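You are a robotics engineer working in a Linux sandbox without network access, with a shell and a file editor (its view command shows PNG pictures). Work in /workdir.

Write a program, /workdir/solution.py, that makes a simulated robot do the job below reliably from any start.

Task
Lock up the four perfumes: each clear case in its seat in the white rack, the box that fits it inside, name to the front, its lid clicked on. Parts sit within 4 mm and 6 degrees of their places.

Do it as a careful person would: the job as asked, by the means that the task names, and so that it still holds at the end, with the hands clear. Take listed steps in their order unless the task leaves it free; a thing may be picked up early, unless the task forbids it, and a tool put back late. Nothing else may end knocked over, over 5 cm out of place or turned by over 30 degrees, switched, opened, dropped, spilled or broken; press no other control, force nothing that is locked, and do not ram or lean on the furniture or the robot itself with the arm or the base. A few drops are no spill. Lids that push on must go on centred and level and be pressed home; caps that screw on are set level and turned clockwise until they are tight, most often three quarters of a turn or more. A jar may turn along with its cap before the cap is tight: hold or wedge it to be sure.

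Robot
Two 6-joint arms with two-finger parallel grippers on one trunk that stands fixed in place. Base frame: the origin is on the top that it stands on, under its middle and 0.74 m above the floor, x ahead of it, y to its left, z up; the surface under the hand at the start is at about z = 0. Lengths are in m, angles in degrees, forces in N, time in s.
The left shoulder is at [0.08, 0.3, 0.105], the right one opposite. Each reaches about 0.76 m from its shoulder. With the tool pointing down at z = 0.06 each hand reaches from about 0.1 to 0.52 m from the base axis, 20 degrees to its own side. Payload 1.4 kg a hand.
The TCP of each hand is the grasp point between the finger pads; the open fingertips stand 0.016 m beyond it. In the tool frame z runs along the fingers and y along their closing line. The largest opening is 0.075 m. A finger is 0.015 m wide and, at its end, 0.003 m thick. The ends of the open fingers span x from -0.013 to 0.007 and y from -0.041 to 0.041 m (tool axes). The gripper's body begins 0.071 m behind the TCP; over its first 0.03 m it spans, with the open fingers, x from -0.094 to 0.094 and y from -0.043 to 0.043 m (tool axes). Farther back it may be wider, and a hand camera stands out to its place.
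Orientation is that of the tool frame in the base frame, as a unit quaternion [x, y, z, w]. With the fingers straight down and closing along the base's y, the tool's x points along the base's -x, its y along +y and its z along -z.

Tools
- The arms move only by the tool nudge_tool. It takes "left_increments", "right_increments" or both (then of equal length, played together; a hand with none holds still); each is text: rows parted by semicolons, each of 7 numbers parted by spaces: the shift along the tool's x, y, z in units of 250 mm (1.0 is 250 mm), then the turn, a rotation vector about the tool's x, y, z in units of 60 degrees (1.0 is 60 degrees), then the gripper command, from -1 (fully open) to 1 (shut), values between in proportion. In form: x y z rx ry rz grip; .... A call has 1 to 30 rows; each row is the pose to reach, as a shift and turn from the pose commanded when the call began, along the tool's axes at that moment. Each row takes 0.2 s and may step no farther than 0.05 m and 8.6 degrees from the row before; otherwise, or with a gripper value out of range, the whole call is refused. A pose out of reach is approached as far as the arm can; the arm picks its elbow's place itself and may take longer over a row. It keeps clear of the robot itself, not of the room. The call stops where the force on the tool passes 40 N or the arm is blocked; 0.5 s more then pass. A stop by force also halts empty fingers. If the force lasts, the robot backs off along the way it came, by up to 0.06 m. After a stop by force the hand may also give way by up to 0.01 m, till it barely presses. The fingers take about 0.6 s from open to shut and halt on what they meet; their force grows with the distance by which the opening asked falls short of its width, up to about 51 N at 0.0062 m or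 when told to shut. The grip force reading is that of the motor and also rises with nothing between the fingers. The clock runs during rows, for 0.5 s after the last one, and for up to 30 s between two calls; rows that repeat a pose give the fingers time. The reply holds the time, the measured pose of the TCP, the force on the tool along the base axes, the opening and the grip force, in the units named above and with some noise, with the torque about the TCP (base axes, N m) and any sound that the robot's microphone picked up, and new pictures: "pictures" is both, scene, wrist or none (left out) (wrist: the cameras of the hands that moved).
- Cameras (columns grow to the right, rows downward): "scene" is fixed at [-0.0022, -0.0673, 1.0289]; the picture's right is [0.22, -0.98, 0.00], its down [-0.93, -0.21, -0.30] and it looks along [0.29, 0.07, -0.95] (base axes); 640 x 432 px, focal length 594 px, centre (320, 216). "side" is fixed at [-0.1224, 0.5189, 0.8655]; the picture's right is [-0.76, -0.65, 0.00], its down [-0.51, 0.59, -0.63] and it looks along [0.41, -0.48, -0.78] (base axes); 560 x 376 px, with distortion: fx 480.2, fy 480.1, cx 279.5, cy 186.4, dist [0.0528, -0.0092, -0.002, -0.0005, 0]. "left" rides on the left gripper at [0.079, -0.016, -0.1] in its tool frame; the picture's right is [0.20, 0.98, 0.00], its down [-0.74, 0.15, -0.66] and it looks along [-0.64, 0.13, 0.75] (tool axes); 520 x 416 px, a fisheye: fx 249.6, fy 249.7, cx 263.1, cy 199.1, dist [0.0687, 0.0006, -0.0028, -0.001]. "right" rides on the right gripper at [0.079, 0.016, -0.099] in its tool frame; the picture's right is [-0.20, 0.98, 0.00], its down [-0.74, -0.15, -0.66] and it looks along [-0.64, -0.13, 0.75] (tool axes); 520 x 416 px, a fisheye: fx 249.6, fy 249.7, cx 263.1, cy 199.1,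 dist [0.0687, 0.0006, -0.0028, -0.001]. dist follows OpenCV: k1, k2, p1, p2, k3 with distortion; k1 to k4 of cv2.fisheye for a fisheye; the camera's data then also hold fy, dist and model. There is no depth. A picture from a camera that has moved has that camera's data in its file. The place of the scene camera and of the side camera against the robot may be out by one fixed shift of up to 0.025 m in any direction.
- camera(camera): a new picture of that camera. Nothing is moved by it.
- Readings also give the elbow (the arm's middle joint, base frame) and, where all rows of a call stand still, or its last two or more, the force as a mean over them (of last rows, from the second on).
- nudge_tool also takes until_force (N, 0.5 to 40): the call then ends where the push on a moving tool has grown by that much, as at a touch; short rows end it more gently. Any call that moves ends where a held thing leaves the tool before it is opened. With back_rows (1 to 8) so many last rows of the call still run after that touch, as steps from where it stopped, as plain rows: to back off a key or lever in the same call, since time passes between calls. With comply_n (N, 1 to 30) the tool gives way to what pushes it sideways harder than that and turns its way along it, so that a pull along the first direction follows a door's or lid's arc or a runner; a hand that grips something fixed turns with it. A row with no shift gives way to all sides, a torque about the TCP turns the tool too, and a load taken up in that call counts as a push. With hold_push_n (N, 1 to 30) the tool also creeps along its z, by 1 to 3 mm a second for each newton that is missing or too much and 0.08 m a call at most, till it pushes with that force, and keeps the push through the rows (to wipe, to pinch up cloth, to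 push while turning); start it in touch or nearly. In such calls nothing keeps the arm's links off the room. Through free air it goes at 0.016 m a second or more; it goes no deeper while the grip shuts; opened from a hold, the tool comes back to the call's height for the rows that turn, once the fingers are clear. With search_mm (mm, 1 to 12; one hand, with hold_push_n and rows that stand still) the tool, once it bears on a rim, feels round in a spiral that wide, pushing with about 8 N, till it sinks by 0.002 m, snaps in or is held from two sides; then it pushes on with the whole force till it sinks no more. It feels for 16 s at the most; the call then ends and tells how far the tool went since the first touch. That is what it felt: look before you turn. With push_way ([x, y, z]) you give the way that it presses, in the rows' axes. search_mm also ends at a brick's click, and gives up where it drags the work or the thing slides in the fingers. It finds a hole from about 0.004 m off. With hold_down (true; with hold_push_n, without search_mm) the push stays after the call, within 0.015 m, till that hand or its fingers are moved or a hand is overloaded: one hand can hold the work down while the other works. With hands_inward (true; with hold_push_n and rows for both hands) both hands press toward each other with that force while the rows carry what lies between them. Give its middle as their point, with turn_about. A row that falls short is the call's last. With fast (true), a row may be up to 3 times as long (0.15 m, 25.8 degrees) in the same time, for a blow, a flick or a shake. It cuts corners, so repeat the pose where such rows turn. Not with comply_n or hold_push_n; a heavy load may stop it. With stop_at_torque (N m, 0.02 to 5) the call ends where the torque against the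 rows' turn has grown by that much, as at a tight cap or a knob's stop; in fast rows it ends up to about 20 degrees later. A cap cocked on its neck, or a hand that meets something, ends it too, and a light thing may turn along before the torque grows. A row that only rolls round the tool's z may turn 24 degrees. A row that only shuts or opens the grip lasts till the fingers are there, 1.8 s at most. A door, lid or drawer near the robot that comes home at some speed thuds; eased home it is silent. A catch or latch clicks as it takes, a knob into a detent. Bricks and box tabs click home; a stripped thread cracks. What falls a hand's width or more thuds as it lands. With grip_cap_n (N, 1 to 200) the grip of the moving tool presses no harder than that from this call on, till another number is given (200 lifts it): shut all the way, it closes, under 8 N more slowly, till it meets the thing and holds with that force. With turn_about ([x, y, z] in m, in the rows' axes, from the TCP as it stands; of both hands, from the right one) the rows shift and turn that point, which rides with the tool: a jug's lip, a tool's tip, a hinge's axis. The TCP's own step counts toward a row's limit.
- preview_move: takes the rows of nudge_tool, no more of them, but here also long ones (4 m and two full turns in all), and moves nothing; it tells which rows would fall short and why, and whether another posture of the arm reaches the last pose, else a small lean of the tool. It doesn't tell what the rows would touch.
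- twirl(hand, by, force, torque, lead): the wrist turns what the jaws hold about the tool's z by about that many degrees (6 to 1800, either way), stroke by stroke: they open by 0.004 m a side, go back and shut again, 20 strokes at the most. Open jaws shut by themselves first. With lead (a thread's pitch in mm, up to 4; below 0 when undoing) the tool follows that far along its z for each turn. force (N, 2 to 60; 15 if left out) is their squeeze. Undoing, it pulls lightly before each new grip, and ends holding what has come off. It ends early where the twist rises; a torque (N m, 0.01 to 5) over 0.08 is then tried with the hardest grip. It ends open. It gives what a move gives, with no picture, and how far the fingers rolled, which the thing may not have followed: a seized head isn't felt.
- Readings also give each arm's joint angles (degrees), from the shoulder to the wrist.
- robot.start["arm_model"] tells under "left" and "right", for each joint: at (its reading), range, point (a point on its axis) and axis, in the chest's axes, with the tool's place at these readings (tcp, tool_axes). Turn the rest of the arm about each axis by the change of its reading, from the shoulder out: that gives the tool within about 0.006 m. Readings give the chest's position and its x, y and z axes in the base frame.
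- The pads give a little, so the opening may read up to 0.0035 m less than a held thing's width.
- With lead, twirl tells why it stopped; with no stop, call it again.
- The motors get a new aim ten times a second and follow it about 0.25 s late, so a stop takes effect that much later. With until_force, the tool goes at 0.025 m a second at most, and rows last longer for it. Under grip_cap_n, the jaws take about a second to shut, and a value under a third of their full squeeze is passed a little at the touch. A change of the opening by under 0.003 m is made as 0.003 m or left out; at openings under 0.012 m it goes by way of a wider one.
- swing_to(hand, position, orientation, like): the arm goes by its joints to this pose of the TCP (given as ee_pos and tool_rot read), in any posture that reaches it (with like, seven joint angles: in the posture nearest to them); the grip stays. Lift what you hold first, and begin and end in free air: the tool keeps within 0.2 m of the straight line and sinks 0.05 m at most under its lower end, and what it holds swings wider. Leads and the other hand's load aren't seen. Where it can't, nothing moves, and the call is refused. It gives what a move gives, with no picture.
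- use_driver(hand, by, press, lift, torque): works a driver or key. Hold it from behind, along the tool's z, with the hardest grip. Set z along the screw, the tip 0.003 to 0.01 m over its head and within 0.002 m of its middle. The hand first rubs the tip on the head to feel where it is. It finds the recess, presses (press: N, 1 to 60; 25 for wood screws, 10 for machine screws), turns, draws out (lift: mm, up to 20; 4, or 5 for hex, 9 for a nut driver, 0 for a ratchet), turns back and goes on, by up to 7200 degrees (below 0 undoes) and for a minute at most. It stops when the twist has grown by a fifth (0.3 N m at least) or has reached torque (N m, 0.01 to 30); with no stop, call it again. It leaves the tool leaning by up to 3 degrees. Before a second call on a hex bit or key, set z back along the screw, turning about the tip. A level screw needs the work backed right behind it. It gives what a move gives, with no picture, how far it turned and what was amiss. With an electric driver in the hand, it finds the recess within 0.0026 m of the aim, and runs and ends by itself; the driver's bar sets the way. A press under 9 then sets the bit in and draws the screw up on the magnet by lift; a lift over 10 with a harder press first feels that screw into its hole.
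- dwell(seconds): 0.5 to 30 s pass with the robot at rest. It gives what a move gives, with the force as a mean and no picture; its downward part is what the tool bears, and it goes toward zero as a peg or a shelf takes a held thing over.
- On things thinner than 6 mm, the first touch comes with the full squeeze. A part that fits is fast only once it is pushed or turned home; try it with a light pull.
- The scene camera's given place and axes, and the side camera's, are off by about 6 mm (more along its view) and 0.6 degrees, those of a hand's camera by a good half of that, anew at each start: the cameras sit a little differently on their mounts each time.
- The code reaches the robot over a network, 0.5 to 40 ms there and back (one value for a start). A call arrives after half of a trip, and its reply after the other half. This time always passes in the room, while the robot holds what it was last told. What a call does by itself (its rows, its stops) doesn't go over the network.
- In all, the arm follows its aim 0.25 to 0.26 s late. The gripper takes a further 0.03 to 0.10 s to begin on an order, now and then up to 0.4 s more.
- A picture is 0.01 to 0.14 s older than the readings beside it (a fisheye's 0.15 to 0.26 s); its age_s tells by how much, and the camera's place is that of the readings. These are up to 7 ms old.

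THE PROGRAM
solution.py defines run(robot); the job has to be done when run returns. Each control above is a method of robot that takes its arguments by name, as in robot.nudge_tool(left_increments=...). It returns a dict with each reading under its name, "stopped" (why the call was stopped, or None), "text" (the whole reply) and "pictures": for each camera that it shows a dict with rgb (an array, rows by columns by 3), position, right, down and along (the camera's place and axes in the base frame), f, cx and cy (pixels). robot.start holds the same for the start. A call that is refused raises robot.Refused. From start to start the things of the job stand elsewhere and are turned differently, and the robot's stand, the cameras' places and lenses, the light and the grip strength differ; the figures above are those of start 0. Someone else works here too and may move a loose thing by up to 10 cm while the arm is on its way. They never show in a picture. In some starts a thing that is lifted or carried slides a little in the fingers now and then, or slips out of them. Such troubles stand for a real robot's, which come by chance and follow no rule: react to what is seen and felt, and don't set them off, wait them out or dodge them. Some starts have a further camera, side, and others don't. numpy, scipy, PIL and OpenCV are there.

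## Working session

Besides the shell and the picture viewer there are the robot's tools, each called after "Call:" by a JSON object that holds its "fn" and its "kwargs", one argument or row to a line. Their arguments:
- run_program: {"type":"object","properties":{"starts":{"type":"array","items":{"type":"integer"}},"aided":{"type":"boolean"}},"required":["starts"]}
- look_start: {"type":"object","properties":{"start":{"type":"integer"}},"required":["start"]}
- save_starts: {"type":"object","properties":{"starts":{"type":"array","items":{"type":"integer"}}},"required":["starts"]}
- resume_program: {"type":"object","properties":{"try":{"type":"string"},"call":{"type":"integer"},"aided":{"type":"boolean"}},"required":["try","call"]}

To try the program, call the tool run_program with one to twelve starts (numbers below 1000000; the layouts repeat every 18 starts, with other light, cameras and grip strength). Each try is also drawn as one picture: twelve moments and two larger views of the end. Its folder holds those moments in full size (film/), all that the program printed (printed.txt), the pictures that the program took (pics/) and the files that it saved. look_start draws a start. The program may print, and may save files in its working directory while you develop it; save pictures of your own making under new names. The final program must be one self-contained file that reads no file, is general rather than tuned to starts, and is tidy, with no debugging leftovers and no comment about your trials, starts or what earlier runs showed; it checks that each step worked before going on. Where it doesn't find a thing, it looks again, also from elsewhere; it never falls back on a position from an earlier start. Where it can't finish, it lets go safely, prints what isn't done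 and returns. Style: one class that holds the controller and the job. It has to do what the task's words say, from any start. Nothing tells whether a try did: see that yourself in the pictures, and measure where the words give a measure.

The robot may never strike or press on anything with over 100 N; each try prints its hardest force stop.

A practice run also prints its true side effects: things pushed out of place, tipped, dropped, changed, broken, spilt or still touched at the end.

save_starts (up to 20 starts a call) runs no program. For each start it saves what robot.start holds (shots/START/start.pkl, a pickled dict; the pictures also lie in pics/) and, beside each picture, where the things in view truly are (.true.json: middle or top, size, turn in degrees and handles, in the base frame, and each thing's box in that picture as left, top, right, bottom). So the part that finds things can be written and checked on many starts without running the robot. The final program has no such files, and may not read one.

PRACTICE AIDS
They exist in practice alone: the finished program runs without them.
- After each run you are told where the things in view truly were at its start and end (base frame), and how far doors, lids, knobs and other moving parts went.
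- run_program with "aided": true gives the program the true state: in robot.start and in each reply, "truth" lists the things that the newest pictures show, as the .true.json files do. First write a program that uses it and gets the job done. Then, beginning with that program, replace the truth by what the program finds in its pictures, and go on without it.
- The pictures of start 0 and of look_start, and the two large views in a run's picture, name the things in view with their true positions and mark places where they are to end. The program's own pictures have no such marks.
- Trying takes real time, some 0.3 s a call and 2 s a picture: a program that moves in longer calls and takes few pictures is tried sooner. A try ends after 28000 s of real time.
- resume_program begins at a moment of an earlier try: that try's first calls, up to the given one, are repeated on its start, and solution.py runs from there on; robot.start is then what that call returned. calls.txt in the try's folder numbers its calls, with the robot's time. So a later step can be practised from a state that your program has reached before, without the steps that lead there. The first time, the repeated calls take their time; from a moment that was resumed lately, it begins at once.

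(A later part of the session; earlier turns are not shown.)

```bash
cd /workdir; cat src/p3.py
```

```text
    # ------------------------------------------------------------------ planning

    @staticmethod
    def hand_points(opening):
        """Points on the hand with the radius to keep round each, in tool axes."""
        points = [(0.079, 0, -0.1, 0.024), (0.04, 0, -0.125, 0.012), (0, 0, -0.125, 0.012),
                  (-0.044, 0, -0.125, 0.036), (-0.044, 0, -0.165, 0.04)]
        for s in (-1, 1):
            for z, back, thick in ((0.016, -0.007, 0.003), (0, -0.014, 0.007), (-0.016, -0.024, 0.012),
                                   (-0.033, -0.035, 0.017), (-0.052, -0.048, 0.023), (-0.071, -0.09, 0.023)):
                points += [(x, s * (opening / 2 + y), z, 0) for x in (0.007, back) for y in (0, thick)]
            points += [(x, s * 0.032, -0.085, 0.014) for x in (-0.082, -0.056, -0.03, -0.005)]
        points += [(x, 0, -0.085, 0.014) for x in (-0.082, -0.044, -0.005)]
        return np.array(points)

    def arm_points(self, hand, q):
        """Points along the arm's links with their radii."""
        frames = chain(hand, q + self.mean[hand, 'zero'])
        local = ((1, [(0, 0, 0.09), (0, 0, 0.18), (0, 0, 0.264)], 0.05),
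                 (2, [(0.07, 0, 0.06), (0.13, 0, 0.06), (0.19, 0, 0.06), (0.245, 0, 0.06)], 0.042),
                 (3, [(0.074, 0, 0), (0.074, 0, 0.04)], 0.042))
        points = np.concatenate([apply(self.mean[hand, 'base'] @ frames[k], np.array(p)) for k, p, _ in local], -2)
        return points, np.concatenate([np.full(len(p), radius) for _, p, radius in local])

    def arm_blocks(self, hand, q, berth=0):
        """Blocks (pose, size) that cover an arm and a berth round it."""
        points, radii = self.arm_points(hand, q)
        blocks = [(shift(*(p - [0, 0, r])), (2 * r,) * 3) for p, r in zip(points, radii + berth)]
        return blocks + [(self.hand_pose(hand, q) @ shift(0.005, 0, -0.2 - berth), np.add((0.2, 0.13, 0.22), [2 * berth, 2 * berth, berth]))]

    def obstacles(self, hand, ignore=(), other_arm=PARK):
        """Blocks (pose, size) that the hand must not touch."""
        blocks = [(shift(0, 0, -1), (4, 4, 1))] + [(shift(x, y, 0), size) for x, y, size in STAND]
        blocks += self.arm_blocks(OTHER[hand], other_arm)
        blocks.append((shift(0.4, self.pose('rack')[1, 3] - 1.02, 0), (2, 1, 1)))
        blocks.append((shift(1.19, 0, 0), (1, 3, 1)))
        blocks.append((shift(0.4, self.clutter + 0.5, 0), (2, 1, 0.11)))
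        blocks.append((shift(0.96, self.clutter + 0.5, 0), (1, 1, 0.28)))
        ignore = {*ignore, self.arms[hand].held} - {None}
        for t in self.things.values():
            if t.found and not ignore & {t.name, t.parent}:
                if t.kind == 'leaflet':
                    board = self.pose(t.name) @ shift(0, -t.size[1] / 2, 0) @ turn(0, -30 * DEG) @ shift(0, 0.05, 0)
                    blocks.append((board, (t.size[0], 0.1, 0.3)))
                else:
                    blocks.append((self.pose(t.name), t.size))
        return blocks

    def clearance(self, hand, poses, opening, blocks, held=None):
        """For each tool pose, the least gap between the arm and the blocks.

        held gives the points of a thing in the hand, in tool axes.
        """
        local = self.hand_points(opening)
        if held is not None:
            local = np.vstack([local, np.pad(held, ((0, 0), (0, 1)))])
        links, link_radii = self.arm_points(hand, self.hand_joints(hand, poses))
        gap = np.full(poses.shape[:-2], 0.05)
        for points, radii in ((apply(poses, local[:, :3]), local[:, 3]), (links[..., 2:, :], link_radii[2:])):
            flat = points.reshape(-1, 3)
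            middle, reach = (flat.max(0) + flat.min(0)) / 2, np.linalg.norm(np.ptp(flat, axis=0)) / 2
            for T, size in blocks:
                if box_distance(middle, T, size) < reach + 0.1:
                    gap = np.minimum(gap, (box_distance(points, T, size) - radii).min(-1))
        return gap

    def held_points(self, hand):
        name = self.arms[hand].held
        return None if name is None else apply(self.mean[name], box_points(self.things[name].size, (4, 3, 5)))

    @staticmethod
    def strain(q, spare=0):
        """A cost for postures near the joints' limits; infinite where no room is left to spare."""
        room = np.minimum(q - LOW, HIGH - q) / DEG - [2, 2, 2, 3.5, 12, 3.5]
        cost = (np.clip(1 - room / [10, 10, 25, 6, 30, 8], 0, None) ** 2).sum(-1) * 2
        return np.where((room < spare * np.array([2, 2, 8, 2.5, 4, 5])).any(-1), np.inf, cost + 0.05 * ((q - PARK)[..., 4:] ** 2).sum(-1))

    def grasps(self, thing):
        """All ways to hold a thing, as the tool's poses in its frame. The first is the present one, if it is held."""
        sink, axes, rows = {'case': 0.008, 'box': 0.004, 'lid': 0.005}[thing.kind], np.eye(3), []
        for closing in np.flatnonzero(thing.size < 0.0725):
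            for out in (sign * axes[face] for face in range(3) if face != closing for sign in (1, -1)):
                point = [0, 0, thing.size[2] / 2] + out * (thing.size / 2 - sink)
                for y in (axes[closing], -axes[closing]):
                    square = frame(np.c_[np.cross(y, -out), y, -out], point)
                    rows += [(square @ turn(1, -tilt), tilt) for tilt in np.arange(-50, 61, 5) * DEG]
        pose, tilt = (np.array(column) for column in zip(*rows))
        body = self.hand_points(OPEN)
        body = body[body[:, 3] > 0]
        free = (box_distance(apply(pose, body[:, :3]), np.eye(4), thing.size) - body[:, 3]).min(-1) > 0.008
        pose, tilt = pose[free], tilt[free]
        top = (pose @ turn(1, tilt))[:, 2, 2] < -0.9
        if thing.parent in SIDE:
            now = inv(self.mean[thing.name])
            nearest = np.linalg.norm((pose - now)[:, :3] * [1, 1, 1, 50], axis=(1, 2)).argmin()
            pose, tilt, top = np.vstack([now[None], pose]), np.r_[tilt[nearest], tilt], np.r_[top[nearest], top]
        width = thing.size[np.abs(pose[:, :3, 1]).argmax(1)]
        cost = 3 * (width > 0.066) + 2 * (width > 0.07) + 0.3 * (width > 0.05) + 0.2 * ((tilt - 15 * DEG) / (25 * DEG)) ** 2
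        cost += min(thing.setbacks, 4) / 2 * self.random.random(len(cost))
        return SimpleNamespace(pose=pose, tilt=tilt, top=top, width=width, cost=cost)

    @staticmethod
    def stations(poses, rise):
        """For tool poses at a thing: these, the poses drawn back from it, and those lifted with it."""
        return np.stack([poses, poses @ shift(0, 0, -0.045), shift(0, 0, rise) @ poses])

    def reach_cost(self, hand, poses, rise, spare):
        strain = self.strain(self.hand_joints(hand, self.stations(poses, rise)), spare).max(0)
        return np.where(poses[..., 2, 2] > -0.3, np.inf, strain)

    def station_cost(self, hand, poses, widths, rise, blocks, spare):
        """The cost of taking or leaving a thing with each of these tool poses.

        With spare, there has to be room for the errors of the steps that come before.
        """
        cost = self.reach_cost(hand, poses, rise, spare)
        for width in set(widths):
            k = np.flatnonzero(np.isfinite(cost) & (widths == width))
            if len(k):
                stations = self.stations(poses[k], rise)
                gap = self.clearance(hand, stations, min(width + 0.012, OPEN), blocks).min(0)
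                body = self.clearance(hand, stations, 0.02, blocks[1:]).min(0)
                cost[k] += np.where(gap < 0.002 + 0.003 * spare, np.inf, 3 * np.clip(1 - gap / 0.012, 0, 1) ** 2
                                    + 2 * np.clip(1 - body / 0.02, 0, 1) ** 2)
        return cost

    def goal(self, thing):
        """What a thing goes into or onto, its pose there, and how far it travels once it has entered."""
        case, box = (self.things[f'{SETS[thing.index]} {kind}'] for kind in ('case', 'box'))
        if thing.kind == 'case':
            return 'rack', shift(SEATS[thing.index], 0, SEAT_FLOOR), RACK_SIZE[2] - SEAT_FLOOR
        if thing.kind == 'box':
            backward = self.pose(case.name)[:3, 0] @ self.pose('rack')[:3, 0] < 0
            return case.name, shift(0, 0, CASE_FLOOR) @ turn(2, backward * np.pi), case.size[2] - CASE_FLOOR
        foot = case.size[2] - LID_OVERLAP
        return case.name, shift(0, 0, foot), CASE_FLOOR + box.size[2] - foot

    def goal_options(self, hand, thing, grasps):
        """For each grasp, the cost of putting the thing in its place, and the half turn to do it with."""
        parent, pose, depth = self.goal(thing)
        blocks = self.obstacles(hand, [thing.name, parent, f'{SETS[thing.index]} box'][:1 + list(SIZES).index(thing.kind)])
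        foot = inv(grasps.pose)[:, 0, 3] + 0.02 * np.cos(grasps.tilt)
        sight = 1.5 * np.clip((foot - 0.07) / 0.015, 0, None) ** 2 + 0.5 * ((grasps.tilt - 20 * DEG) / (20 * DEG)) ** 2
        sight += (thing.kind == 'lid') * np.clip((grasps.tilt - 30 * DEG) / (6 * DEG), 0, None)
        costs = np.full((2, len(sight)), np.inf)
        present = (np.arange(len(sight)) == 0) & (thing.parent in SIDE)
        for half in (0,) if thing.kind == 'box' else (0, 1):
            tools = self.pose(parent) @ pose @ turn(2, half * np.pi) @ grasps.pose
            for k, spare in ((grasps.top & ~present, 0.5), (grasps.top & present & (not thing.bad_grip), 0)):
                costs[half, k] = self.station_cost(hand, tools[k], grasps.width[k], depth + 0.02, blocks, spare)
        return costs.min(0) + sight, costs.argmin(0)

    def rise(self, thing):
        """How far a thing has to be lifted to be well clear of the table and of whatever it stands in."""
        points, rises = apply(self.pose(thing.name), box_points(thing.size, (4, 3, 9))), np.arange(0.02, 0.12, 0.005)
        hollow = [t for t in self.things.values() if t.found and t.kind == 'case' and t is not thing]
        inside = [any(box_distance(points + [0, 0, rise], self.pose(t.name), t.size).min() < -0.003 for t in hollow) for rise in rises]
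        return rises[np.argmin(inside)] + 0.01

    def pick_options(self, hand, thing, grasps):
        """For each grasp, the cost of picking the thing up where it is, and the tool's pose for that."""
        leans = np.array([0, 6, -6, 12, -12, 18, -18]) * DEG
        poses = self.pose(thing.name) @ grasps.pose @ turn(1, grasps.tilt) @ turn(0, leans)[:, None] @ turn(1, -grasps.tilt)
        costs = np.full(poses.shape[:2], np.inf)
        if thing.parent in SIDE:
            costs[0, 0] = 0 if thing.parent == hand else np.inf
        else:
            blocks, rise = self.obstacles(hand, [thing.name]), self.rise(thing)
            for k, lean in enumerate(leans):
                left = (costs.min(0) > 2) & (grasps.width + 0.1 * abs(lean) < OPEN)
                costs[k, left] = abs(lean) / (4 * DEG) + self.station_cost(hand, poses[k, left], grasps.width[left], rise, blocks, 0)
        return costs.min(0) + grasps.cost, poses[costs.argmin(0), np.arange(costs.shape[1])]

    def stands(self, thing, grasps):
        """Random poses in which the thing can be set down on the table.

        Returns them with the cost of a stop there, and what it costs each hand at least to reach them with each grasp.
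        """
        x, y = np.meshgrid(np.arange(0.12, 0.52, 0.01), np.arange(-0.4, 0.44, 0.01))
        spots = np.c_[x.ravel(), y.ravel(), np.full(x.size, 0.01)]
        blocks = [b for b in self.obstacles('left', [thing.name])[1:] if b[0][2, 3] < 0.08]
        room = np.min([box_distance(spots, T, size) for T, size in blocks], 0)
        hand_points, upright = self.hand_points(OPEN), not thing.fallen
        poses, stops, costs = [], [], []
        for number, rest in enumerate(rests(thing)[:1 if upright else 6]):
            gap = room - np.hypot(*(np.abs(rest[:2, :3]) @ thing.size)) / 2
            k = self.random.choice(np.flatnonzero(gap >= min(0.015, gap.max())), 150 if number else 700)
            pose = shift(spots[k, 0], spots[k, 1], 0) @ turn(2, self.random.uniform(-np.pi, np.pi, len(k))) @ rest
            if thing.stand is not None and np.allclose(thing.stand[2], rest[2], atol=0.002):
                pose[0], gap[k[0]] = thing.stand, 0.06
            tools = rest @ grasps.pose
            low = (apply(tools, hand_points[:, :3])[..., 2] - hand_points[:, 3]).min(1)
            usable = (tools[:, 2, 2] < -0.3) & (low > 0.002)
            cost = np.full((len(k), len(SIDE), len(tools)), np.inf)
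            for h, hand in enumerate(SIDE):
                cost[:, h, usable] = self.reach_cost(hand, pose[:, None] @ grasps.pose[usable], 0.03, 1)
            poses.append(pose)
            stops.append(REGRIP + np.clip(1 - gap[k] / 0.06, 0, 1))
            costs.append(cost.reshape(len(k), -1))
        return np.concatenate(poses), np.concatenate(stops), np.concatenate(costs)

    def plan(self, thing):
        """The next step for a thing on its cheapest way to the goal, with stops on the table to be gripped anew."""
        grasps = self.grasps(thing)
        count, hands = len(grasps.pose), list(SIDE)
        pick, tools = map(np.concatenate, zip(*(self.pick_options(hand, thing, grasps) for hand in hands)))
        goal, halves = map(np.concatenate, zip(*(self.goal_options(hand, thing, grasps) for hand in hands)))

        def step(way, stand=None):
            return SimpleNamespace(hand=hands[way // count], width=grasps.width[way % count], tool=tools[way],
                                   half=halves[way], stand=stand)

        if (pick + goal).min() < REGRIP + 1:
            return step((pick + goal).argmin())
        held = thing.parent in SIDE
        grasps.pose[0] = grasps.pose[0] @ shift(0, 0, -0.006 * held)  # the fingertips may brush the table at a stop
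        stands, stop, reach = self.stands(thing, grasps)
        blocks, unchecked = [self.obstacles(hand, [thing.name]) for hand in hands], np.ones(len(stands), bool)
        extra = np.tile(grasps.cost, len(hands))
        extra[::count] += np.inf if held else 0
        for doubt in np.linspace(0, 2.5, 120) ** 2:
            ahead = goal
            for _ in range(5 if thing.fallen else 2):
                onward = (reach + (extra + ahead)).min(1) + stop + doubt * unchecked
                ahead = np.minimum(goal, (reach + onward[:, None]).min(0))
            first = way = (pick + ahead).argmin()
            if not np.isfinite(pick[way] + ahead[way]):
                break
            path = []
            while goal[way] > ahead[way] and len(path) < 5:
                path.append((reach[:, way] + onward).argmin())
                way = (reach[path[-1]] + extra + ahead).argmin()
            if not unchecked[path].any():
                return step(first, stands[path[0]] if path else None)
            for k in {k for k in path if unchecked[k]}:
                reach[k] = np.concatenate([self.station_cost(hand, stands[k] @ grasps.pose, grasps.width, 0.03, b, 1)
                                           for hand, b in zip(hands, blocks)])
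                unchecked[k] = False
        if np.isfinite(pick + goal).any():
            return step((pick + goal).argmin())
        way = hands.index(thing.parent) * count if held else 0
        for k in np.argsort(reach[:, way] + stop)[:100 * held]:
            tool = stands[k] @ grasps.pose[:1]
            if np.isfinite(self.station_cost(thing.parent, tool, grasps.width[:1], 0.03, blocks[way // count], 0)[0]):
                return step(way, stands[k])
        raise Trouble('it is out of reach')

    def viewpoint(self, point, wish):
        """A free hand and its readings for a good view of a point; wish gives the cost of directions from there.

        The other arm is taken to be parked, unless it holds something; then it is left room to lower that.
        """
        options = []
        for hand, arm in self.arms.items():
            if arm.held is None:
                other = self.arms[OTHER[hand]]
                blocks = self.obstacles(hand, (), other.q if other.held else PARK)
                if other.held:
                    berth = 0.03 + 0.003 * self.things[other.held].setbacks
                    blocks += self.arm_blocks(OTHER[hand], other.q + np.array([0, 7, 2, 0, 0, 0]) * DEG, berth)
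                azimuth, roll, slant, far = self.random.uniform([0, 0, 0.2, 0], [6.3, 6.3, 1.15, 1], (6000, 4)).T
                distance = 0.2 + 0.3 * far ** 2
                cameras = shift(*point) @ turn(2, azimuth) @ turn(0, np.pi - slant) @ turn(2, roll) @ shift(0, 0, -distance)
                tools = cameras @ turn(0, -18 * DEG) @ inv(arm.camera)
                q = self.hand_joints(hand, tools)
                cost = self.strain(q) + wish(unit(cameras[:, :3, 3] - point)) + 0.2 * np.abs(q - arm.q).max(1) + 5 * distance
                k = np.flatnonzero(np.isfinite(cost) & (tools[:, 2, 3] > 0.16) & (cameras[:, 2, 3] > 0.17))
                k = k[np.argsort(cost[k])[:400]]
                if len(k):
                    k = k[self.clearance(hand, tools[k], OPEN, blocks) > 0.025][:40]
                for j in k:
                    near = point + 0.25 * (cameras[j, :3, 3] - point)
                    options.append((cost[j] + 2 * ~self.unhidden(cameras[j, :3, 3], near[None], None)[0], hand, q[j]))
        if not options:
            raise Trouble('no place to look from')
        return min(options, key=lambda o: o[0])[1:]

    def route(self, hand, end):
        """A free path in the joints from where the arm is to the readings end."""
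        arm = self.arms[hand]
        start, blocks, held = arm.q, self.obstacles(hand, (), self.arms[OTHER[hand]].q), self.held_points(hand)
        ends = self.hand_pose(hand, np.array([start, end]))
        end_gaps = self.clearance(hand, ends, arm.opening, blocks, held)

        def lack(path):
            q = np.vstack([np.linspace(a, b, int(np.abs(b - a).max() / 0.05) + 2) for a, b in zip(path, path[1:])])
            poses = self.hand_pose(hand, q)
            away = np.linalg.norm(poses[:, None, :3, 3] - ends[:, :3, 3], axis=-1)
            wanted = np.minimum((end_gaps - 0.002 + 0.2 * away).min(1), 0.02)
            return (wanted - self.clearance(hand, poses, arm.opening, blocks, held)).max()

        paths = [np.array([start, end])]
        for a, b in ((0.12, 0.12), (0.3, 0.12), (0.12, 0.3), (0.3, 0.3), (0.5, 0.5), (0.8, 0.8)):
            paths.append(np.array([start, raised(start, a), raised(end, b), end]))
        for _ in range(60):
            vias = [raised(q, self.random.uniform(0.05, 0.8)) + self.random.normal(0, 0.12, 6) for q in (start, end)]
            paths.append(np.array([start, *np.clip(vias, LOW + 0.07, HIGH - 0.07), end]))
        lacks = []
        for path in paths:
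            lacks.append(lack(path))
            if lacks[-1] <= 0:
                return path
        if min(lacks) > 0.008:
            raise Trouble('no free path')
        return paths[np.argmin(lacks)]
```

```bash
cd /workdir; cat src/p4.py
```

```text
    # ------------------------------------------------------------------ moving

    def send(self, hand, aims, passed=(), **options):
        """Plays aims for the joints, a row for each, with more rows where a step is too long.

        passed lists the readings at which joints turn back on the way.
        """
        arm, rows = self.arms[hand], []
        aims = np.clip(aims, LOW, HIGH)
        for a, b in zip([arm.aim, *aims], aims):
            step = to_twist(inv(chain(hand, a)[-1]) @ chain(hand, b)[-1])
            count = int(max(np.linalg.norm(step[:3]) / 0.04, np.linalg.norm(step[3:]) / (7 * DEG))) + 1
            rows += list(np.linspace(a, b, count + 1)[1:])
        for part in (np.array(rows[k:k + 30]) for k in range(0, len(rows), 30)):
            steps = inv(chain(hand, arm.aim)[-1]) @ chain(hand, part)[-1]
            text = ';'.join(' '.join(f'{v:.6f}' for v in (*(to_twist(T) / spread(0.25, 60)), arm.grip)) for T in steps)
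            self.reply = self.robot.nudge_tool(**{hand + '_increments': text}, **options)
            self.snapped |= any(sound in str(self.reply.get('heard')) for sound in ('snap', 'click'))
            stopped, reached = self.reply['stopped'], self.readings(hand)
            short = stopped or 'out of reach' in self.reply['text']
            arm.aim, arm.adrift = (reached, True) if short else (part[-1], arm.adrift)
            slipped = arm.held and self.reply[hand + '_grip_width'] < arm.opening - 0.008
            if stopped or slipped:
                break
        self.arm_moved(hand, [reached] if stopped else [*passed, reached])
        if slipped:
            thing, arm.held = self.things[arm.held], None
            self.attach(thing.name, None)
            thing.found, thing.fallen = False, True
            raise Trouble('it slipped out of the fingers')
        if stopped or 'meet the other arm' in self.reply['text']:
            raise Trouble(stopped or 'the other arm is in the way')

    def follow(self, hand, path, pace=0.1, halt=True):
        """Moves along a path of readings. Each joint's aim leads by what its friction holds back."""
        arm, aims = self.arms[hand], []
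        lead = arm.aim - arm.q
        for a, b in zip([arm.q, *path], path):
            lead = np.where(np.abs(b - a) > 0.05 * DEG, np.sign(b - a) * BAND, lead)
            shares = np.linspace(0, 1, int(np.abs(b - a).max() / pace) + 2 + halt)[1:, None]
            aims += list(a + (b - a) * ((1 - np.cos(np.pi * shares)) / 2 if halt else shares) + lead)
        self.send(hand, aims + aims[-1:] * 2 + [path[-1]], path[:-1])

    def travel(self, hand, end):
        """Goes to the readings end on a free path."""
        arm = self.arms[hand]
        if np.abs(end - arm.q).max() > 1.5 * DEG:
            self.follow(hand, self.route(hand, end)[1:])
        if arm.adrift:
            self.attempt(self.anchor, hand)

    def anchor(self, hand):
        """Sets the aim outright, as it is only known roughly after a move that ended short."""
        arm = self.arms[hand]
        tool = chain(hand, arm.aim)[-1]
        self.reply = self.robot.swing_to(hand=hand, position=tool[:3, 3].tolist(), like=np.insert(arm.aim / DEG, 2, 0).tolist(),
                                         orientation=Rotation.from_matrix(tool[:3, :3]).as_quat().tolist())
        self.arm_moved(hand, [self.readings(hand)])
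        arm.adrift = False

    def glide(self, hand, *poses, step=0.01):
        """Moves the tool in straight lines through these poses."""
        way = [self.pose(hand)]
        for pose in poses:
            start = way[-1]
            twist = to_twist(inv(start) @ pose)
            count = int(max(np.linalg.norm(twist[:3]), 0.2 * np.linalg.norm(twist[3:])) / step) + 1
            way += [start @ from_twist(twist * share) for share in np.linspace(0, 1, count + 1)[1:]]
        sides = np.sign(np.diff(self.hand_joints(hand, np.array(way)), axis=0))
        self.follow(hand, np.clip(self.hand_joints(hand, np.array(way[1:]), sides), LOW, HIGH), halt=False)

    def set_opening(self, hand, opening, **options):
        """Sets the fingers and returns how far apart they are."""
        arm = self.arms[hand]
        arm.grip = 1 - 2 * opening / OPEN
        self.send(hand, [arm.aim] * 3, **options)
        arm.opening = self.reply[hand + '_grip_width']
        return arm.opening

    def creep(self, hand, end, way):
        """Sets some joints finely: they draw back, then come slowly in the given way (1, -1, or 0 to stay)."""
        arm = self.arms[hand]
        end, row = np.where(way != 0, end, arm.aim), ((way > 0).astype(int), np.arange(6))
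        last, back = end + way * arm.lead[row], 1.5 * DEG * way
        self.send(hand, [end - back - way * BAND] * 3 + list(np.linspace(last - back, last, 7)[1:]) + [last] * 2 + [end],
                  [np.where(way != 0, end, arm.q) - back])
        arm.lead[row] -= 0.4 * way * np.clip(arm.q - end, -0.5 * DEG, 0.5 * DEG)

    def landing(self, hand, carried, target, q=None):
        """How an upright frame that the hand carries would meet its target if the shoulder alone lowered it.

        Returns its error there, how each joint changes that error, and the readings there.
        """
        q = np.array(self.arms[hand].q if q is None else q)
        for _ in range(3):
            error = to_twist(inv(target) @ self.hand_pose(hand, q) @ carried)
            J = adjoint(inv(self.mean[hand, 'mount'] @ carried)) @ jacobian(hand, q + self.mean[hand, 'zero'])
            q[1] -= error[2] / J[2, 1]
        return error, J, q

    def lower(self, hand, carried, target, pace=0.006):
        """Brings a carried frame to its target's height with the shoulder alone. Returns how far above it then is."""
        self.follow(hand, [self.landing(hand, carried, target)[2]], pace, halt=False)
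        return (inv(target) @ self.pose(hand) @ carried)[2, 3]

    def settle(self, hand, carried, target, gap, levers, tolerance):
        """Trims the joints till a carried frame hangs over its target. Returns how far off it was at first.

        The levers tell how much each of its six errors counts.
        """
        arm, levers = self.arms[hand], np.array(levers)
        subsets = (np.arange(1, 64)[:, None] >> np.arange(6) & 1).astype(bool)
        misses = []
        for tries in range(8):
            error, J, down = self.landing(hand, carried, target)
            height = (arm.q - down)[1] * J[2, 1]
            misses.append(np.hypot(np.linalg.norm(error * levers), max(0, gap - height - 0.004)))
            if misses[-1] < tolerance * (1 + tries / 10):
                break
            residual = np.r_[error * levers, 0.06 * (height - gap)]
            A = np.vstack([(J - np.outer(J[:, 1], J[2]) / J[2, 1]) * levers[:, None], 0.06 * J[2]])
            options = []
            for moving in subsets:
                B = A * moving
                step = -np.linalg.solve(B.T @ B + 0.004 ** 2 * np.eye(6), B.T @ residual)
                cost = np.sum((residual + B @ step) ** 2) + np.sum((B * SCATTER) ** 2) + 1e-9 * moving.sum()
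                options.append((cost + max(0, gap - 0.003 - height - J[2] @ step), moving, step))
            _, moving, step = min(options, key=lambda o: o[0])
            way = np.where(np.abs(J[2]) > 0.1, -np.sign(J[2]), np.where(arm.side < 0, -1, 1)) * moving
            self.creep(hand, arm.q + step + self.mean[hand, 'play'] * (way - arm.side), way)
        return misses[0]

    def push(self, hand, point, force):
        """Presses on a point of the table's frame with this force, by loading each joint with its share."""
        arm, tool = self.arms[hand], self.pose(hand)
        start, q = arm.aim, arm.q
        wrench = np.r_[force @ tool[:3, :3], np.cross(point - tool[:3, 3], force) @ tool[:3, :3]]
        load = jacobian(hand, q + self.mean[hand, 'zero']).T @ wrench / STIFFNESS
        last = q + load + np.clip(load / 2, -BAND, BAND)
        self.send(hand, list(np.linspace(start, last, 9)[1:]) + [last] * 2)
        self.send(hand, list(np.linspace(last, arm.q, 4)[1:]))
```

```bash
cd /workdir; cat src/p5.py; cat t52.py; cat src/dev.py src/dev3.py
```

```text
    # ------------------------------------------------------------------ looking

    def look(self, hand, thing):
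        """Takes a picture and tells whether the thing shows near where it is expected.

        Other things that are plainly gone from their places on the table count as lost.
        """
        self.loosen(thing.name, self.slack(thing) / 10)
        picture = self.picture(hand)
        for name, fit in self.track(picture, [thing.name]).items():
            other = self.things[name]
            if other.parent is None and other.setbacks < 2 and fit is not None and fit.count >= 50 and fit.quality < 0.3:
                other.found = False
        return thing.name in picture.used

    def lost(self):
        return [t for t in self.things.values() if not t.found and t.setbacks < PATIENCE]

    def watch(self, hand, thing):
        """Looks at a thing before working with it, and breaks off if something is amiss."""
        if not self.look(hand, thing):
            thing.found, thing.bad_grip = (True, True) if thing.parent in SIDE else (False, False)
            raise Trouble('it is not where it should be')
        if self.lost():
            raise Trouble(f'the {self.lost()[0].name} has been moved')

    def face(self, point, wish):
        """Turns a camera on a point, from a direction that costs little by wish. Returns its hand."""
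        for hand, arm in self.arms.items():
            if arm.held:
                self.travel(hand, PARK)
        hand, q = self.viewpoint(point, wish)
        self.travel(OTHER[hand], PARK)
        self.travel(hand, q)
        return hand

    def bearing(self, hand, point):
        """The direction from a point to the hand's camera."""
        return unit((self.pose(hand) @ self.arms[hand].camera)[:3, 3] - point)

    def assist(self, thing):
        """Brings the free hand's camera to where it looks at the held thing across the other camera's view."""
        point = self.pose(thing.name)[:3, 3] - [0, 0, 0.025]
        own = unit(self.bearing(thing.parent, point)[:2])
        self.travel(*self.viewpoint(point, lambda way: 3 * np.abs(way[:, :2] @ own) + 4 * way[:, 2]))

    def survey(self, jitter):
        """Looks over the table with both hands."""
        pictures = []
        for hand in SIDE:
            self.follow(hand, [joints_for(hand, shift(-0.01, 0, 0.06) @ self.pose(hand) @ turn(1, -10 * DEG)), PARK])
        for hand in SIDE:
            taken = []
            for q in SURVEY + self.random.uniform(-jitter, jitter, SURVEY.shape) * [1, 0, 0, 1, 1, 2]:
                self.follow(hand, [q])
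                taken.append(self.picture(hand))
            self.follow(hand, [PARK])
            pictures += [taken[k] for k in (4, 2, 3, 5, 1, 0)]
        self.read_survey(pictures)

    def search(self, thing):
        """Looks for a lost thing from more and more places, round where it was last."""
        thing.setbacks += 1
        for hand, arm in self.arms.items():
            self.travel(hand, raised(arm.q, 0.5))
            if arm.held is None and arm.opening < OPEN - 0.005:
                self.set_opening(hand, OPEN)
        x, y = np.clip(self.pose(thing.name)[:2, 3], (0.15, -0.45), (0.55, 0.45))
        pictures, directions = [], [np.zeros(3)]
        for radius in (0.15, 0.22, 0.3, 0.45):
            area = (max(x - radius, 0.03), min(x + radius, 0.7), max(y - radius, -0.62), min(y + radius, 0.62))
            for angle in self.random.uniform(0, 6.3) + np.arange(3) * 120 * DEG:
                point = np.array([x, y, 0.02]) + (radius - 0.15) * np.array([np.cos(angle), np.sin(angle), 0])
                point = np.clip(point, (0.15, -0.45, 0), (0.55, 0.45, 1))
                hand = self.face(point, lambda way: sameness(way, directions))
                pictures.append(self.picture(hand))
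                directions.append(self.bearing(hand, point))
                self.track(pictures[-1])
            if self.find_lost(thing, pictures, area):
                break
        else:
            thing.setbacks += 3
            raise Trouble(f'the {thing.name} is not to be found')
        if thing.kind in SIZES:
            self.inspect(thing)
            self.clutter = max(self.clutter, self.pose(thing.name)[1, 3] + 0.06)
            thing.done = thing.kind != 'lid' and self.in_place(thing)
            if thing.done:
                self.attach(thing.name, self.goal(thing)[0])

    def inspect(self, thing):
        """Looks at the marked faces of a thing till it is sure which way round it is."""
        directions = [np.zeros(3)]
        while self.orient(thing) < 1 and len(directions) < 5:
            pose = self.pose(thing.name) @ shift(0, 0, thing.size[2] / 2)
            normal = pose[:3, 1 if thing.kind == 'box' else 2]
            hand = self.face(pose[:3, 3], lambda way: sameness(way, directions) - 5 * np.abs(way @ normal))
            self.track(self.picture(hand), [thing.name])
            directions.append(self.bearing(hand, pose[:3, 3]))

    def in_place(self, thing):
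        """Whether a thing has gone all the way in; the walls round it then hold it to its place."""
        parent, pose, _ = self.goal(thing)
        top = shift(0, 0, thing.size[2])
        errors = [to_twist(inv(self.pose(parent) @ pose @ turn(2, half * np.pi) @ top) @ self.pose(thing.name) @ top)
                  for half in ((0,) if thing.kind == 'box' else (0, 1))]
        return (np.abs(errors) < spread([0.01, 0.01, 0.005], [7, 7, 15])).all(1).any()

    def recheck(self, thing):
        """Looks from several sides at a thing that should be in its place. If it isn't, it is loose or lost.

        A box that is askew shows that its case has been tipped.
        """
        top, directions, seen = (self.pose(thing.name) @ [0, 0, thing.size[2], 1])[:3], [np.zeros(3)], False
        case = self.things[f'{SETS[thing.index]} case']
        self.loosen(case.name, spread(0.003, 4))
        thing.setbacks += 0.5
        while not seen and len(directions) < 4:
            hand = self.face(top, lambda way: sameness(way, directions))
            thing.found = True
            thing.found = seen = self.look(hand, thing)
            directions.append(self.bearing(hand, top))
        thing.done = seen and self.in_place(thing)
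        case.done &= self.in_place(case)
        for part in (thing, case):
            if not part.done:
                self.attach(part.name, None)

    # ------------------------------------------------------------------ the job

    def pick(self, thing, step):
        """Grips a thing and lifts it. Tells whether it did; a thing that stands otherwise needs a new plan."""
        hand, arm, expected = step.hand, self.arms[step.hand], self.pose(thing.name)
        blocks, stations = self.obstacles(hand, [thing.name]), self.stations(step.tool, 0)
        openings = np.minimum(step.width + np.array([0.03, 0.024, 0.018, 0.012]), OPEN)
        self.set_opening(hand, next((o for o in openings if self.clearance(hand, stations, o, blocks).min() > 0.006), openings[-1]))
        self.travel(hand, self.hand_joints(hand, stations[1]))
        self.watch(hand, thing)
        self.orient(thing)
        if np.linalg.norm(to_twist(inv(expected) @ self.pose(thing.name)) / spread(0.012, 10)) > 1:
            return False
        hold, opening = inv(expected) @ step.tool @ shift(0, -arm.centre, 0), arm.opening
        if opening - step.width < 0.01:
            self.straddle(hand, thing, hold)
        else:
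            self.glide(hand, self.pose(thing.name) @ hold @ shift(0, 0, -0.035), self.pose(thing.name) @ hold, step=0.007)
        if not -0.0035 < self.set_opening(hand, 0, grip_cap_n=GRIP[thing.kind]) - step.width < 0.006:
            thing.found = False
            self.set_opening(hand, opening)
            self.glide(hand, self.pose(hand) @ shift(0, 0, -0.045))
            raise Trouble('the grip missed')
        self.take(hand, thing)
        self.glide(hand, shift(0, 0, self.rise(thing)) @ self.pose(hand))
        arm.opening = self.reply[hand + '_grip_width']
        closing = np.abs(self.mean[thing.name] @ thing.sides)[:, 1, :3].argmax(1)
        misfit = np.abs(thing.size[closing] - SQUASH - arm.opening)
        thing.marks -= 20 * (misfit > misfit.min())
        thing.bad_grip = misfit.min() > 0.002
        self.orient(thing)
        if self.look(hand, thing):
            arm.centre += 0.6 * ((self.mean[thing.name] @ [0, 0, thing.size[2] / 2, 1])[1] - arm.centre)
        return True

    def straddle(self, hand, thing, hold):
        """Lowers the open fingers round a thing that barely fits between them, to the pose hold in its frame."""
        grip = self.pose(thing.name) @ hold
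        level = inv(grip) @ shift(*grip[:3, 3]) @ turn(2, np.arctan2(-grip[0, 1], grip[1, 1]))

        def target(height):
            return self.pose(thing.name) @ hold @ level @ shift(0, 0, height)

        self.glide(hand, shift(0, 0, 0.032) @ grip)
        for trim in range(3):
            self.watch(hand, thing)
            if self.settle(hand, level, target(0.018), 0.012, (0.2, 1, 0, 0.02, 0.005, 0.02), 0.0004) < 0.0006 and trim:
                break
        lag = self.lower(hand, level, target(0.009))
        if lag > 0.009 or self.lower(hand, level, target(-lag)) > lag + 0.006:
            self.lower(hand, level, target(0.035), pace=0.015)
            raise Trouble('the fingers do not pass')

    def take(self, hand, thing):
        """Notes that the fingers have shut on a thing, which squares and centres it between them."""
        self.attach(thing.name, hand)
        self.arms[hand].held = thing.name
        pose = self.mean[thing.name]
        axis = pose[:3, np.abs(pose[1, :3]).argmax()]
        pose = from_twist(np.r_[0, 0, 0, np.cross(axis, [0, np.sign(axis[1]), 0])]) @ pose
        self.mean[thing.name] = shift(0, self.arms[hand].centre - (pose @ [0, 0, thing.size[2] / 2, 1])[1], 0) @ pose
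        self.loosen(thing.name, adjoint(inv(pose)) * spread([0.001, 0.002, 0.001], [1, 0.7, 1]))

    def release(self, hand, thing, parent, pose):
        """Lets go of a thing that will then have this pose in its parent's frame, and draws back."""
        arm = self.arms[hand]
        arm.held = None
        self.reset(thing.name, parent, pose, np.zeros(6))
        self.loosen(thing.name, self.slack(thing))
        self.set_opening(hand, min(arm.opening + 0.013, OPEN))
        self.glide(hand, self.pose(hand) @ shift(0, 0, -0.045))

    def put_down(self, hand, thing, stand):
        """Sets the held thing down on the table."""
        self.travel(hand, self.hand_joints(hand, shift(0, 0, 0.03) @ stand @ inv(self.mean[thing.name])))
        self.look(hand, thing)
        if self.lost():
            raise Trouble(f'the {self.lost()[0].name} has been moved')
        tool = stand @ inv(self.mean[thing.name])
        self.glide(hand, shift(0, 0, 0.01) @ tool, shift(0, 0, -0.003) @ tool, step=0.005)
        thing.fallen = stand[2, 2] < 0.9
        self.release(hand, thing, None, stand)

    def insert(self, hand, thing, half):
        """Puts the held thing in its place and checks that it is there."""
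        arm, (parent, pose, depth) = self.arms[hand], self.goal(thing)
        pose = pose @ turn(2, half * np.pi)
        entry = LID_OVERLAP if thing.kind == 'lid' else depth
        gap, tolerance, levers = depth - entry + 0.01, TOLERANCE[thing.kind], (1, 1, 0, 0.015, 0.015, thing.size[0] / 2)

        def target(height):
            return self.pose(parent) @ shift(0, 0, height) @ pose

        def tool(height):
            return target(height) @ inv(self.mean[thing.name])

        def height():
            return (inv(target(0)) @ self.pose(thing.name))[2, 3]

        def hover(rise):
            return self.landing(hand, self.mean[thing.name], target(entry + gap + rise), self.hand_joints(hand, tool(entry)))[2]

        def press(force):
            self.push(hand, self.pose(thing.name)[:3, 3], np.array([0, 0, -force]))

        def enter(hop, helped):
            """Lines the thing up, a hop aside, and lowers it. Tells whether it went in."""
            aside = shift(*(hop @ unit(self.mean[thing.name][:2, :2])), 0)
            for trim in range(3):
                self.watch(hand, thing)
                if helped:
                    self.look(OTHER[hand], thing)
                if trim == 0:
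                    self.follow(hand, [hover(0)], pace=0.02)
                if self.settle(hand, self.mean[thing.name], target(entry) @ aside, gap, levers, tolerance) < 2 * tolerance and trim:
                    break
            self.lower(hand, self.mean[thing.name], target(entry - 0.009))
            if height() > entry - 0.0035:
                press(8)
                self.look(OTHER[hand] if helped else hand, thing)
            if height() < entry - 0.0035:
                return True
            self.lower(hand, self.mean[thing.name], target(entry + gap + 0.005), pace=0.015)
            self.loosen(parent, self.slack(self.things[parent]) / 3)
            return False

        def seat():
            """Takes the thing that has entered all the way home. A box is let go where the fingers reach the rim."""
            if thing.kind == 'lid':
                for force in (8, 16, 24, 31):
                    press(force)
                    if self.snapped:
                        return
                raise Trouble('it does not click')
            fingers = apply(inv(self.mean[thing.name]), self.hand_points(arm.opening)[:, :3])
            rest = max(depth + 0.006 - fingers[:, 2].min(), -0.001)
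            self.glide(hand, tool(rest), step=0.008 if thing.kind == 'box' else 0.003)
            if height() > rest + 0.004:
                press(8)
            if height() > rest + 0.005:
                raise Trouble('it sticks')

        self.snapped = False
        self.travel(hand, hover(0.012))
        try:
            helped = False
            for tries, hop in enumerate(HOPS):
                if not helped and (tries or thing.kind == 'lid' or thing.setbacks > 1):
                    self.loosen(parent, self.slack(self.things[parent]) / 2)
                    helped = self.attempt(self.assist, thing)
                if enter(np.array(hop), helped):
                    break
            else:
                thing.bad_grip, self.things[parent].found = True, False
                raise Trouble('it does not go in')
            self.attempt(self.travel, OTHER[hand], PARK)
            seat()
        except Trouble:
            if arm.held is None or not (thing.kind == 'lid' and self.snapped):
                if arm.held and height() < depth + 0.008:
                    self.glide(hand, tool(depth + 0.02), step=0.005)
                raise
        thing.done = thing.kind == 'lid'
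        self.release(hand, thing, parent, pose)
        if thing.kind == 'box':
            self.loosen(parent, self.slack(self.things[parent]))
        if not thing.done:
            thing.found = thing.done = self.look(hand, thing) and self.in_place(thing)

    def handle(self, thing):
        """Brings a thing to its place, or to where it can be gripped better."""
        if self.lost():
            return (self.recheck if self.lost()[0].parent else self.search)(self.lost()[0])
        thing.setbacks += 0.5
        if thing.parent not in SIDE:
            self.inspect(thing)
            step = self.plan(thing)
            thing.stand = step.stand
            self.travel(OTHER[step.hand], PARK)
            if not self.pick(thing, step):
                return
        thing.bad_grip |= thing.setbacks > PATIENCE or not self.due(thing)
        step = self.plan(thing)
        self.travel(OTHER[step.hand], PARK)
        if step.stand is None:
            self.insert(step.hand, thing, step.half)
        else:
            self.put_down(step.hand, thing, step.stand)

    def due(self, thing):
        """Whether the parts of its set that come before a thing are in their places."""
        kinds = list(SIZES)
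        return all(self.things[f'{SETS[thing.index]} {kind}'].done for kind in kinds[:kinds.index(thing.kind)])

    def next_thing(self):
        """The thing to work on: one in a hand, else cases, then boxes, then lids. What gives trouble waits."""
        names = [f'{name} case' for name in SETS[::-1]] + [f'{name} {kind}' for kind in ('box', 'lid') for name in SETS]
        things = [self.things[name] for name in names]
        for thing in things:
            if thing.parent in SIDE:
                return thing if thing.setbacks < PATIENCE + 5 else None
        ready = [t for t in things if not t.done and t.setbacks < PATIENCE and self.due(t)]
        return min(ready, key=lambda t: t.setbacks // 4, default=None)

    def attempt(self, step, *arguments):
        """Runs a step and tells whether it went without trouble."""
        try:
            step(*arguments)
            return True
        except (Trouble, self.robot.Refused, ValueError) as trouble:
            print(f"{getattr(arguments[0], 'name', step.__name__)}: {trouble}")
            return False

    def run(self):
        if any(self.attempt(self.survey, jitter * DEG) for jitter in (0, 6, 10)):
            while thing := self.next_thing():
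                if not self.attempt(self.handle, thing):
                    thing.setbacks += 0.5
        for hand in SIDE:
            self.attempt(self.travel, hand, PARK)
        for thing in self.things.values():
            if thing.kind in SIZES and not thing.done:
                print(f'Not done: the {thing.name} is not in its place.')


def run(robot):
    PerfumeLocker(robot).run()
# fingertips from the survey pictures
from ts import *
import glob,re
TIP=np.array([0.007,.039,.016]); rows=[]; ims=[]
def tips_seen(P,pics,arm,mode):
    st=np.array([p.rgb.max(2) for p in pics]); g=np.sort(st,0)[mode]
    g=cv2.resize(g,None,fx=4,fy=4,interpolation=cv2.INTER_CUBIC); tips=TIP*[[1,-1,1],[1,1,1]]; got=[]
    for (u,v) in P.project(pics[0],apply(inv(arm.camera),tips)):
        x0,y0=int((u-20)*4),int((v-20)*4); w=g[y0:y0+200,x0:x0+160]; ys,xs=np.nonzero(w<np.mean(np.percentile(w,[3,70]))); top=ys<=ys.min()+7
        got.append(((xs[top].mean()+x0+.5)/4-.5,(ys.min()+y0+.5)/4-.5))
        if mode==-2 and len(ims)<32: ims.append(np.dstack([np.clip(w*200,0,255).astype(np.uint8)]*3))
    return tips,np.array(got)
from scipy.optimize import least_squares
for d in sorted(glob.glob('runs/01[6789]_*')+glob.glob('runs/02[03]_*')):
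    run,st=int(d[5:8]),int(d.split('start')[1]); L=[]
    with open(d+'/log.pkl','rb') as f:
        while len(L)<40: L.append(pickle.load(f))
    if L[0][2]['t']>0: continue
    R=Replay(L); P=PerfumeLocker(R); pics=[]
    for i,(n,k,r) in enumerate(L):
        R.i=i
        if len(pics)>=12: break
        if n=='nudge_tool':
            P.reply=r
            for h in SIDE: P.arm_moved(h,[P.readings(h)])
        if n=='camera': pics.append(P.picture(k['camera']))
    txt=open(d+'/dbg.txt').read()
    for h in SIDE:
        ps=[p for p in pics if p.hand==h]; arm=P.arms[h]; row=[run,st,SIDE[h]]
        for mode in (-1,-2,-3):
            tips,got=tips_seen(P,ps,arm,mode)
            r=least_squares(lambda d:(P.project(ps[0],apply(inv(arm.camera),tips+d/1000))-got).ravel(),np.zeros(3)); row+=[*r.x,np.abs(r.fun).max()]
        cs=sorted(int(f.split('_')[-1][:-4]) for f in glob.glob(d+'/ck_*')); D=pickle.load(open(d+'/ck_%d.pkl'%cs[-1],'rb'))[1]
        rows.append(row+[getattr(D['arms'][h],'centre',np.nan)*1000])
R=np.array(rows); np.save('v/tips.npy',R)
for m in range(3):
    x=R[:,3+4*m:7+4*m]; print(m,'mean',x.mean(0),'sd',x.std(0),'max res',np.sort(x[:,3])[-4:],'y-centre sd %.2f mean %.2f'%(np.nanstd(x[:,1]-R[:,-1]),np.nanmean(x[:,1]-R[:,-1])),'left',x[R[:,2]>0].mean(0),'right',x[R[:,2]<0].mean(0))
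print('mode diff',np.abs(R[:,3:6]-R[:,7:10]).max(0),np.abs(R[:,11:14]-R[:,7:10]).max(0),np.abs(R[:,3:6]-R[:,7:10]).std(0))
print(R[R[:,0]==23][:,[1,2,7,8,9,10,-1]]); mosaic('m0',ims,8)

def tname(t):
    k=t['name']
    if k=='perfume rack': return 'rack'
    if k=='perfume rack leaflet': return 'leaflet'
    if k=='perfume box':
        return 'box?'
    if k.endswith('security case'): return k.split()[0]+' case'
    if k.endswith('case lid'): return k.split()[0]+' lid'
def tmap(L):
    out={}
    for t in L:
        n=tname(t)
        if n=='box?': n=SETS[int(np.argmin([np.abs(np.sort(s)-np.sort(t['size'])).sum() for s in SIZES['box']]))]+' box'
        if n: out[n]=t
    return out
def tpose(t): return shift(t['centre'][0],t['centre'][1],t['foot_top_z'][0])@turn(2,t['yaw']*DEG)

# dev only: at starts >= 1000 the gripper is opened on the way now and then, to practise the recovery
_START=int(_os.getcwd().split('start')[-1]) if 'start' in _os.getcwd() else 0
_RNG=np.random.default_rng(_START); _DROPS=[]
_travel0=PerfumeLocker.travel
def _travel(s,hand,end):
    arm=s.arms[hand]; n=arm.held
    if _START>=1000 and s.robot.start.get('t',1)==0 and n and n not in _DROPS and np.abs(end-PARK).max()>.01 and np.linalg.norm((s.hand_pose(hand,end)-s.pose(hand))[:2,3])>.05:
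        t=s.things[n]; chance=[(.6,.3,.3),(0,.7,.4),(0,.15,.8)][_START%3][list(SIZES).index(t.kind)]
        _DROPS.append(n)
        if _RNG.random()<chance:
            path=s.route(hand,end); d=np.r_[0,np.cumsum(np.abs(np.diff(path,axis=0)).max(1))]; u=_RNG.uniform(.25,1)*d[-1]
            q=np.array([np.interp(u,d,path[:,j]) for j in range(6)])
            s.follow(hand,[*path[1:][d[1:]<u],q])
            _say(s,'DROP',n,'foot',s.pose(n)[:3,3]*1000,'u%.2f'%(u/d[-1]))
            arm.held=None; w=arm.opening; s.set_opening(hand,min(w+.006,OPEN)); s.set_opening(hand,min(w+.02,OPEN))
            s.reply=s.robot.dwell(seconds=1)
            s.attach(n,None); t.found,t.fallen=False,True
            raise Trouble('it slipped out of the fingers (on purpose)')
    return _travel0(s,hand,end)
PerfumeLocker.travel=_travel
```

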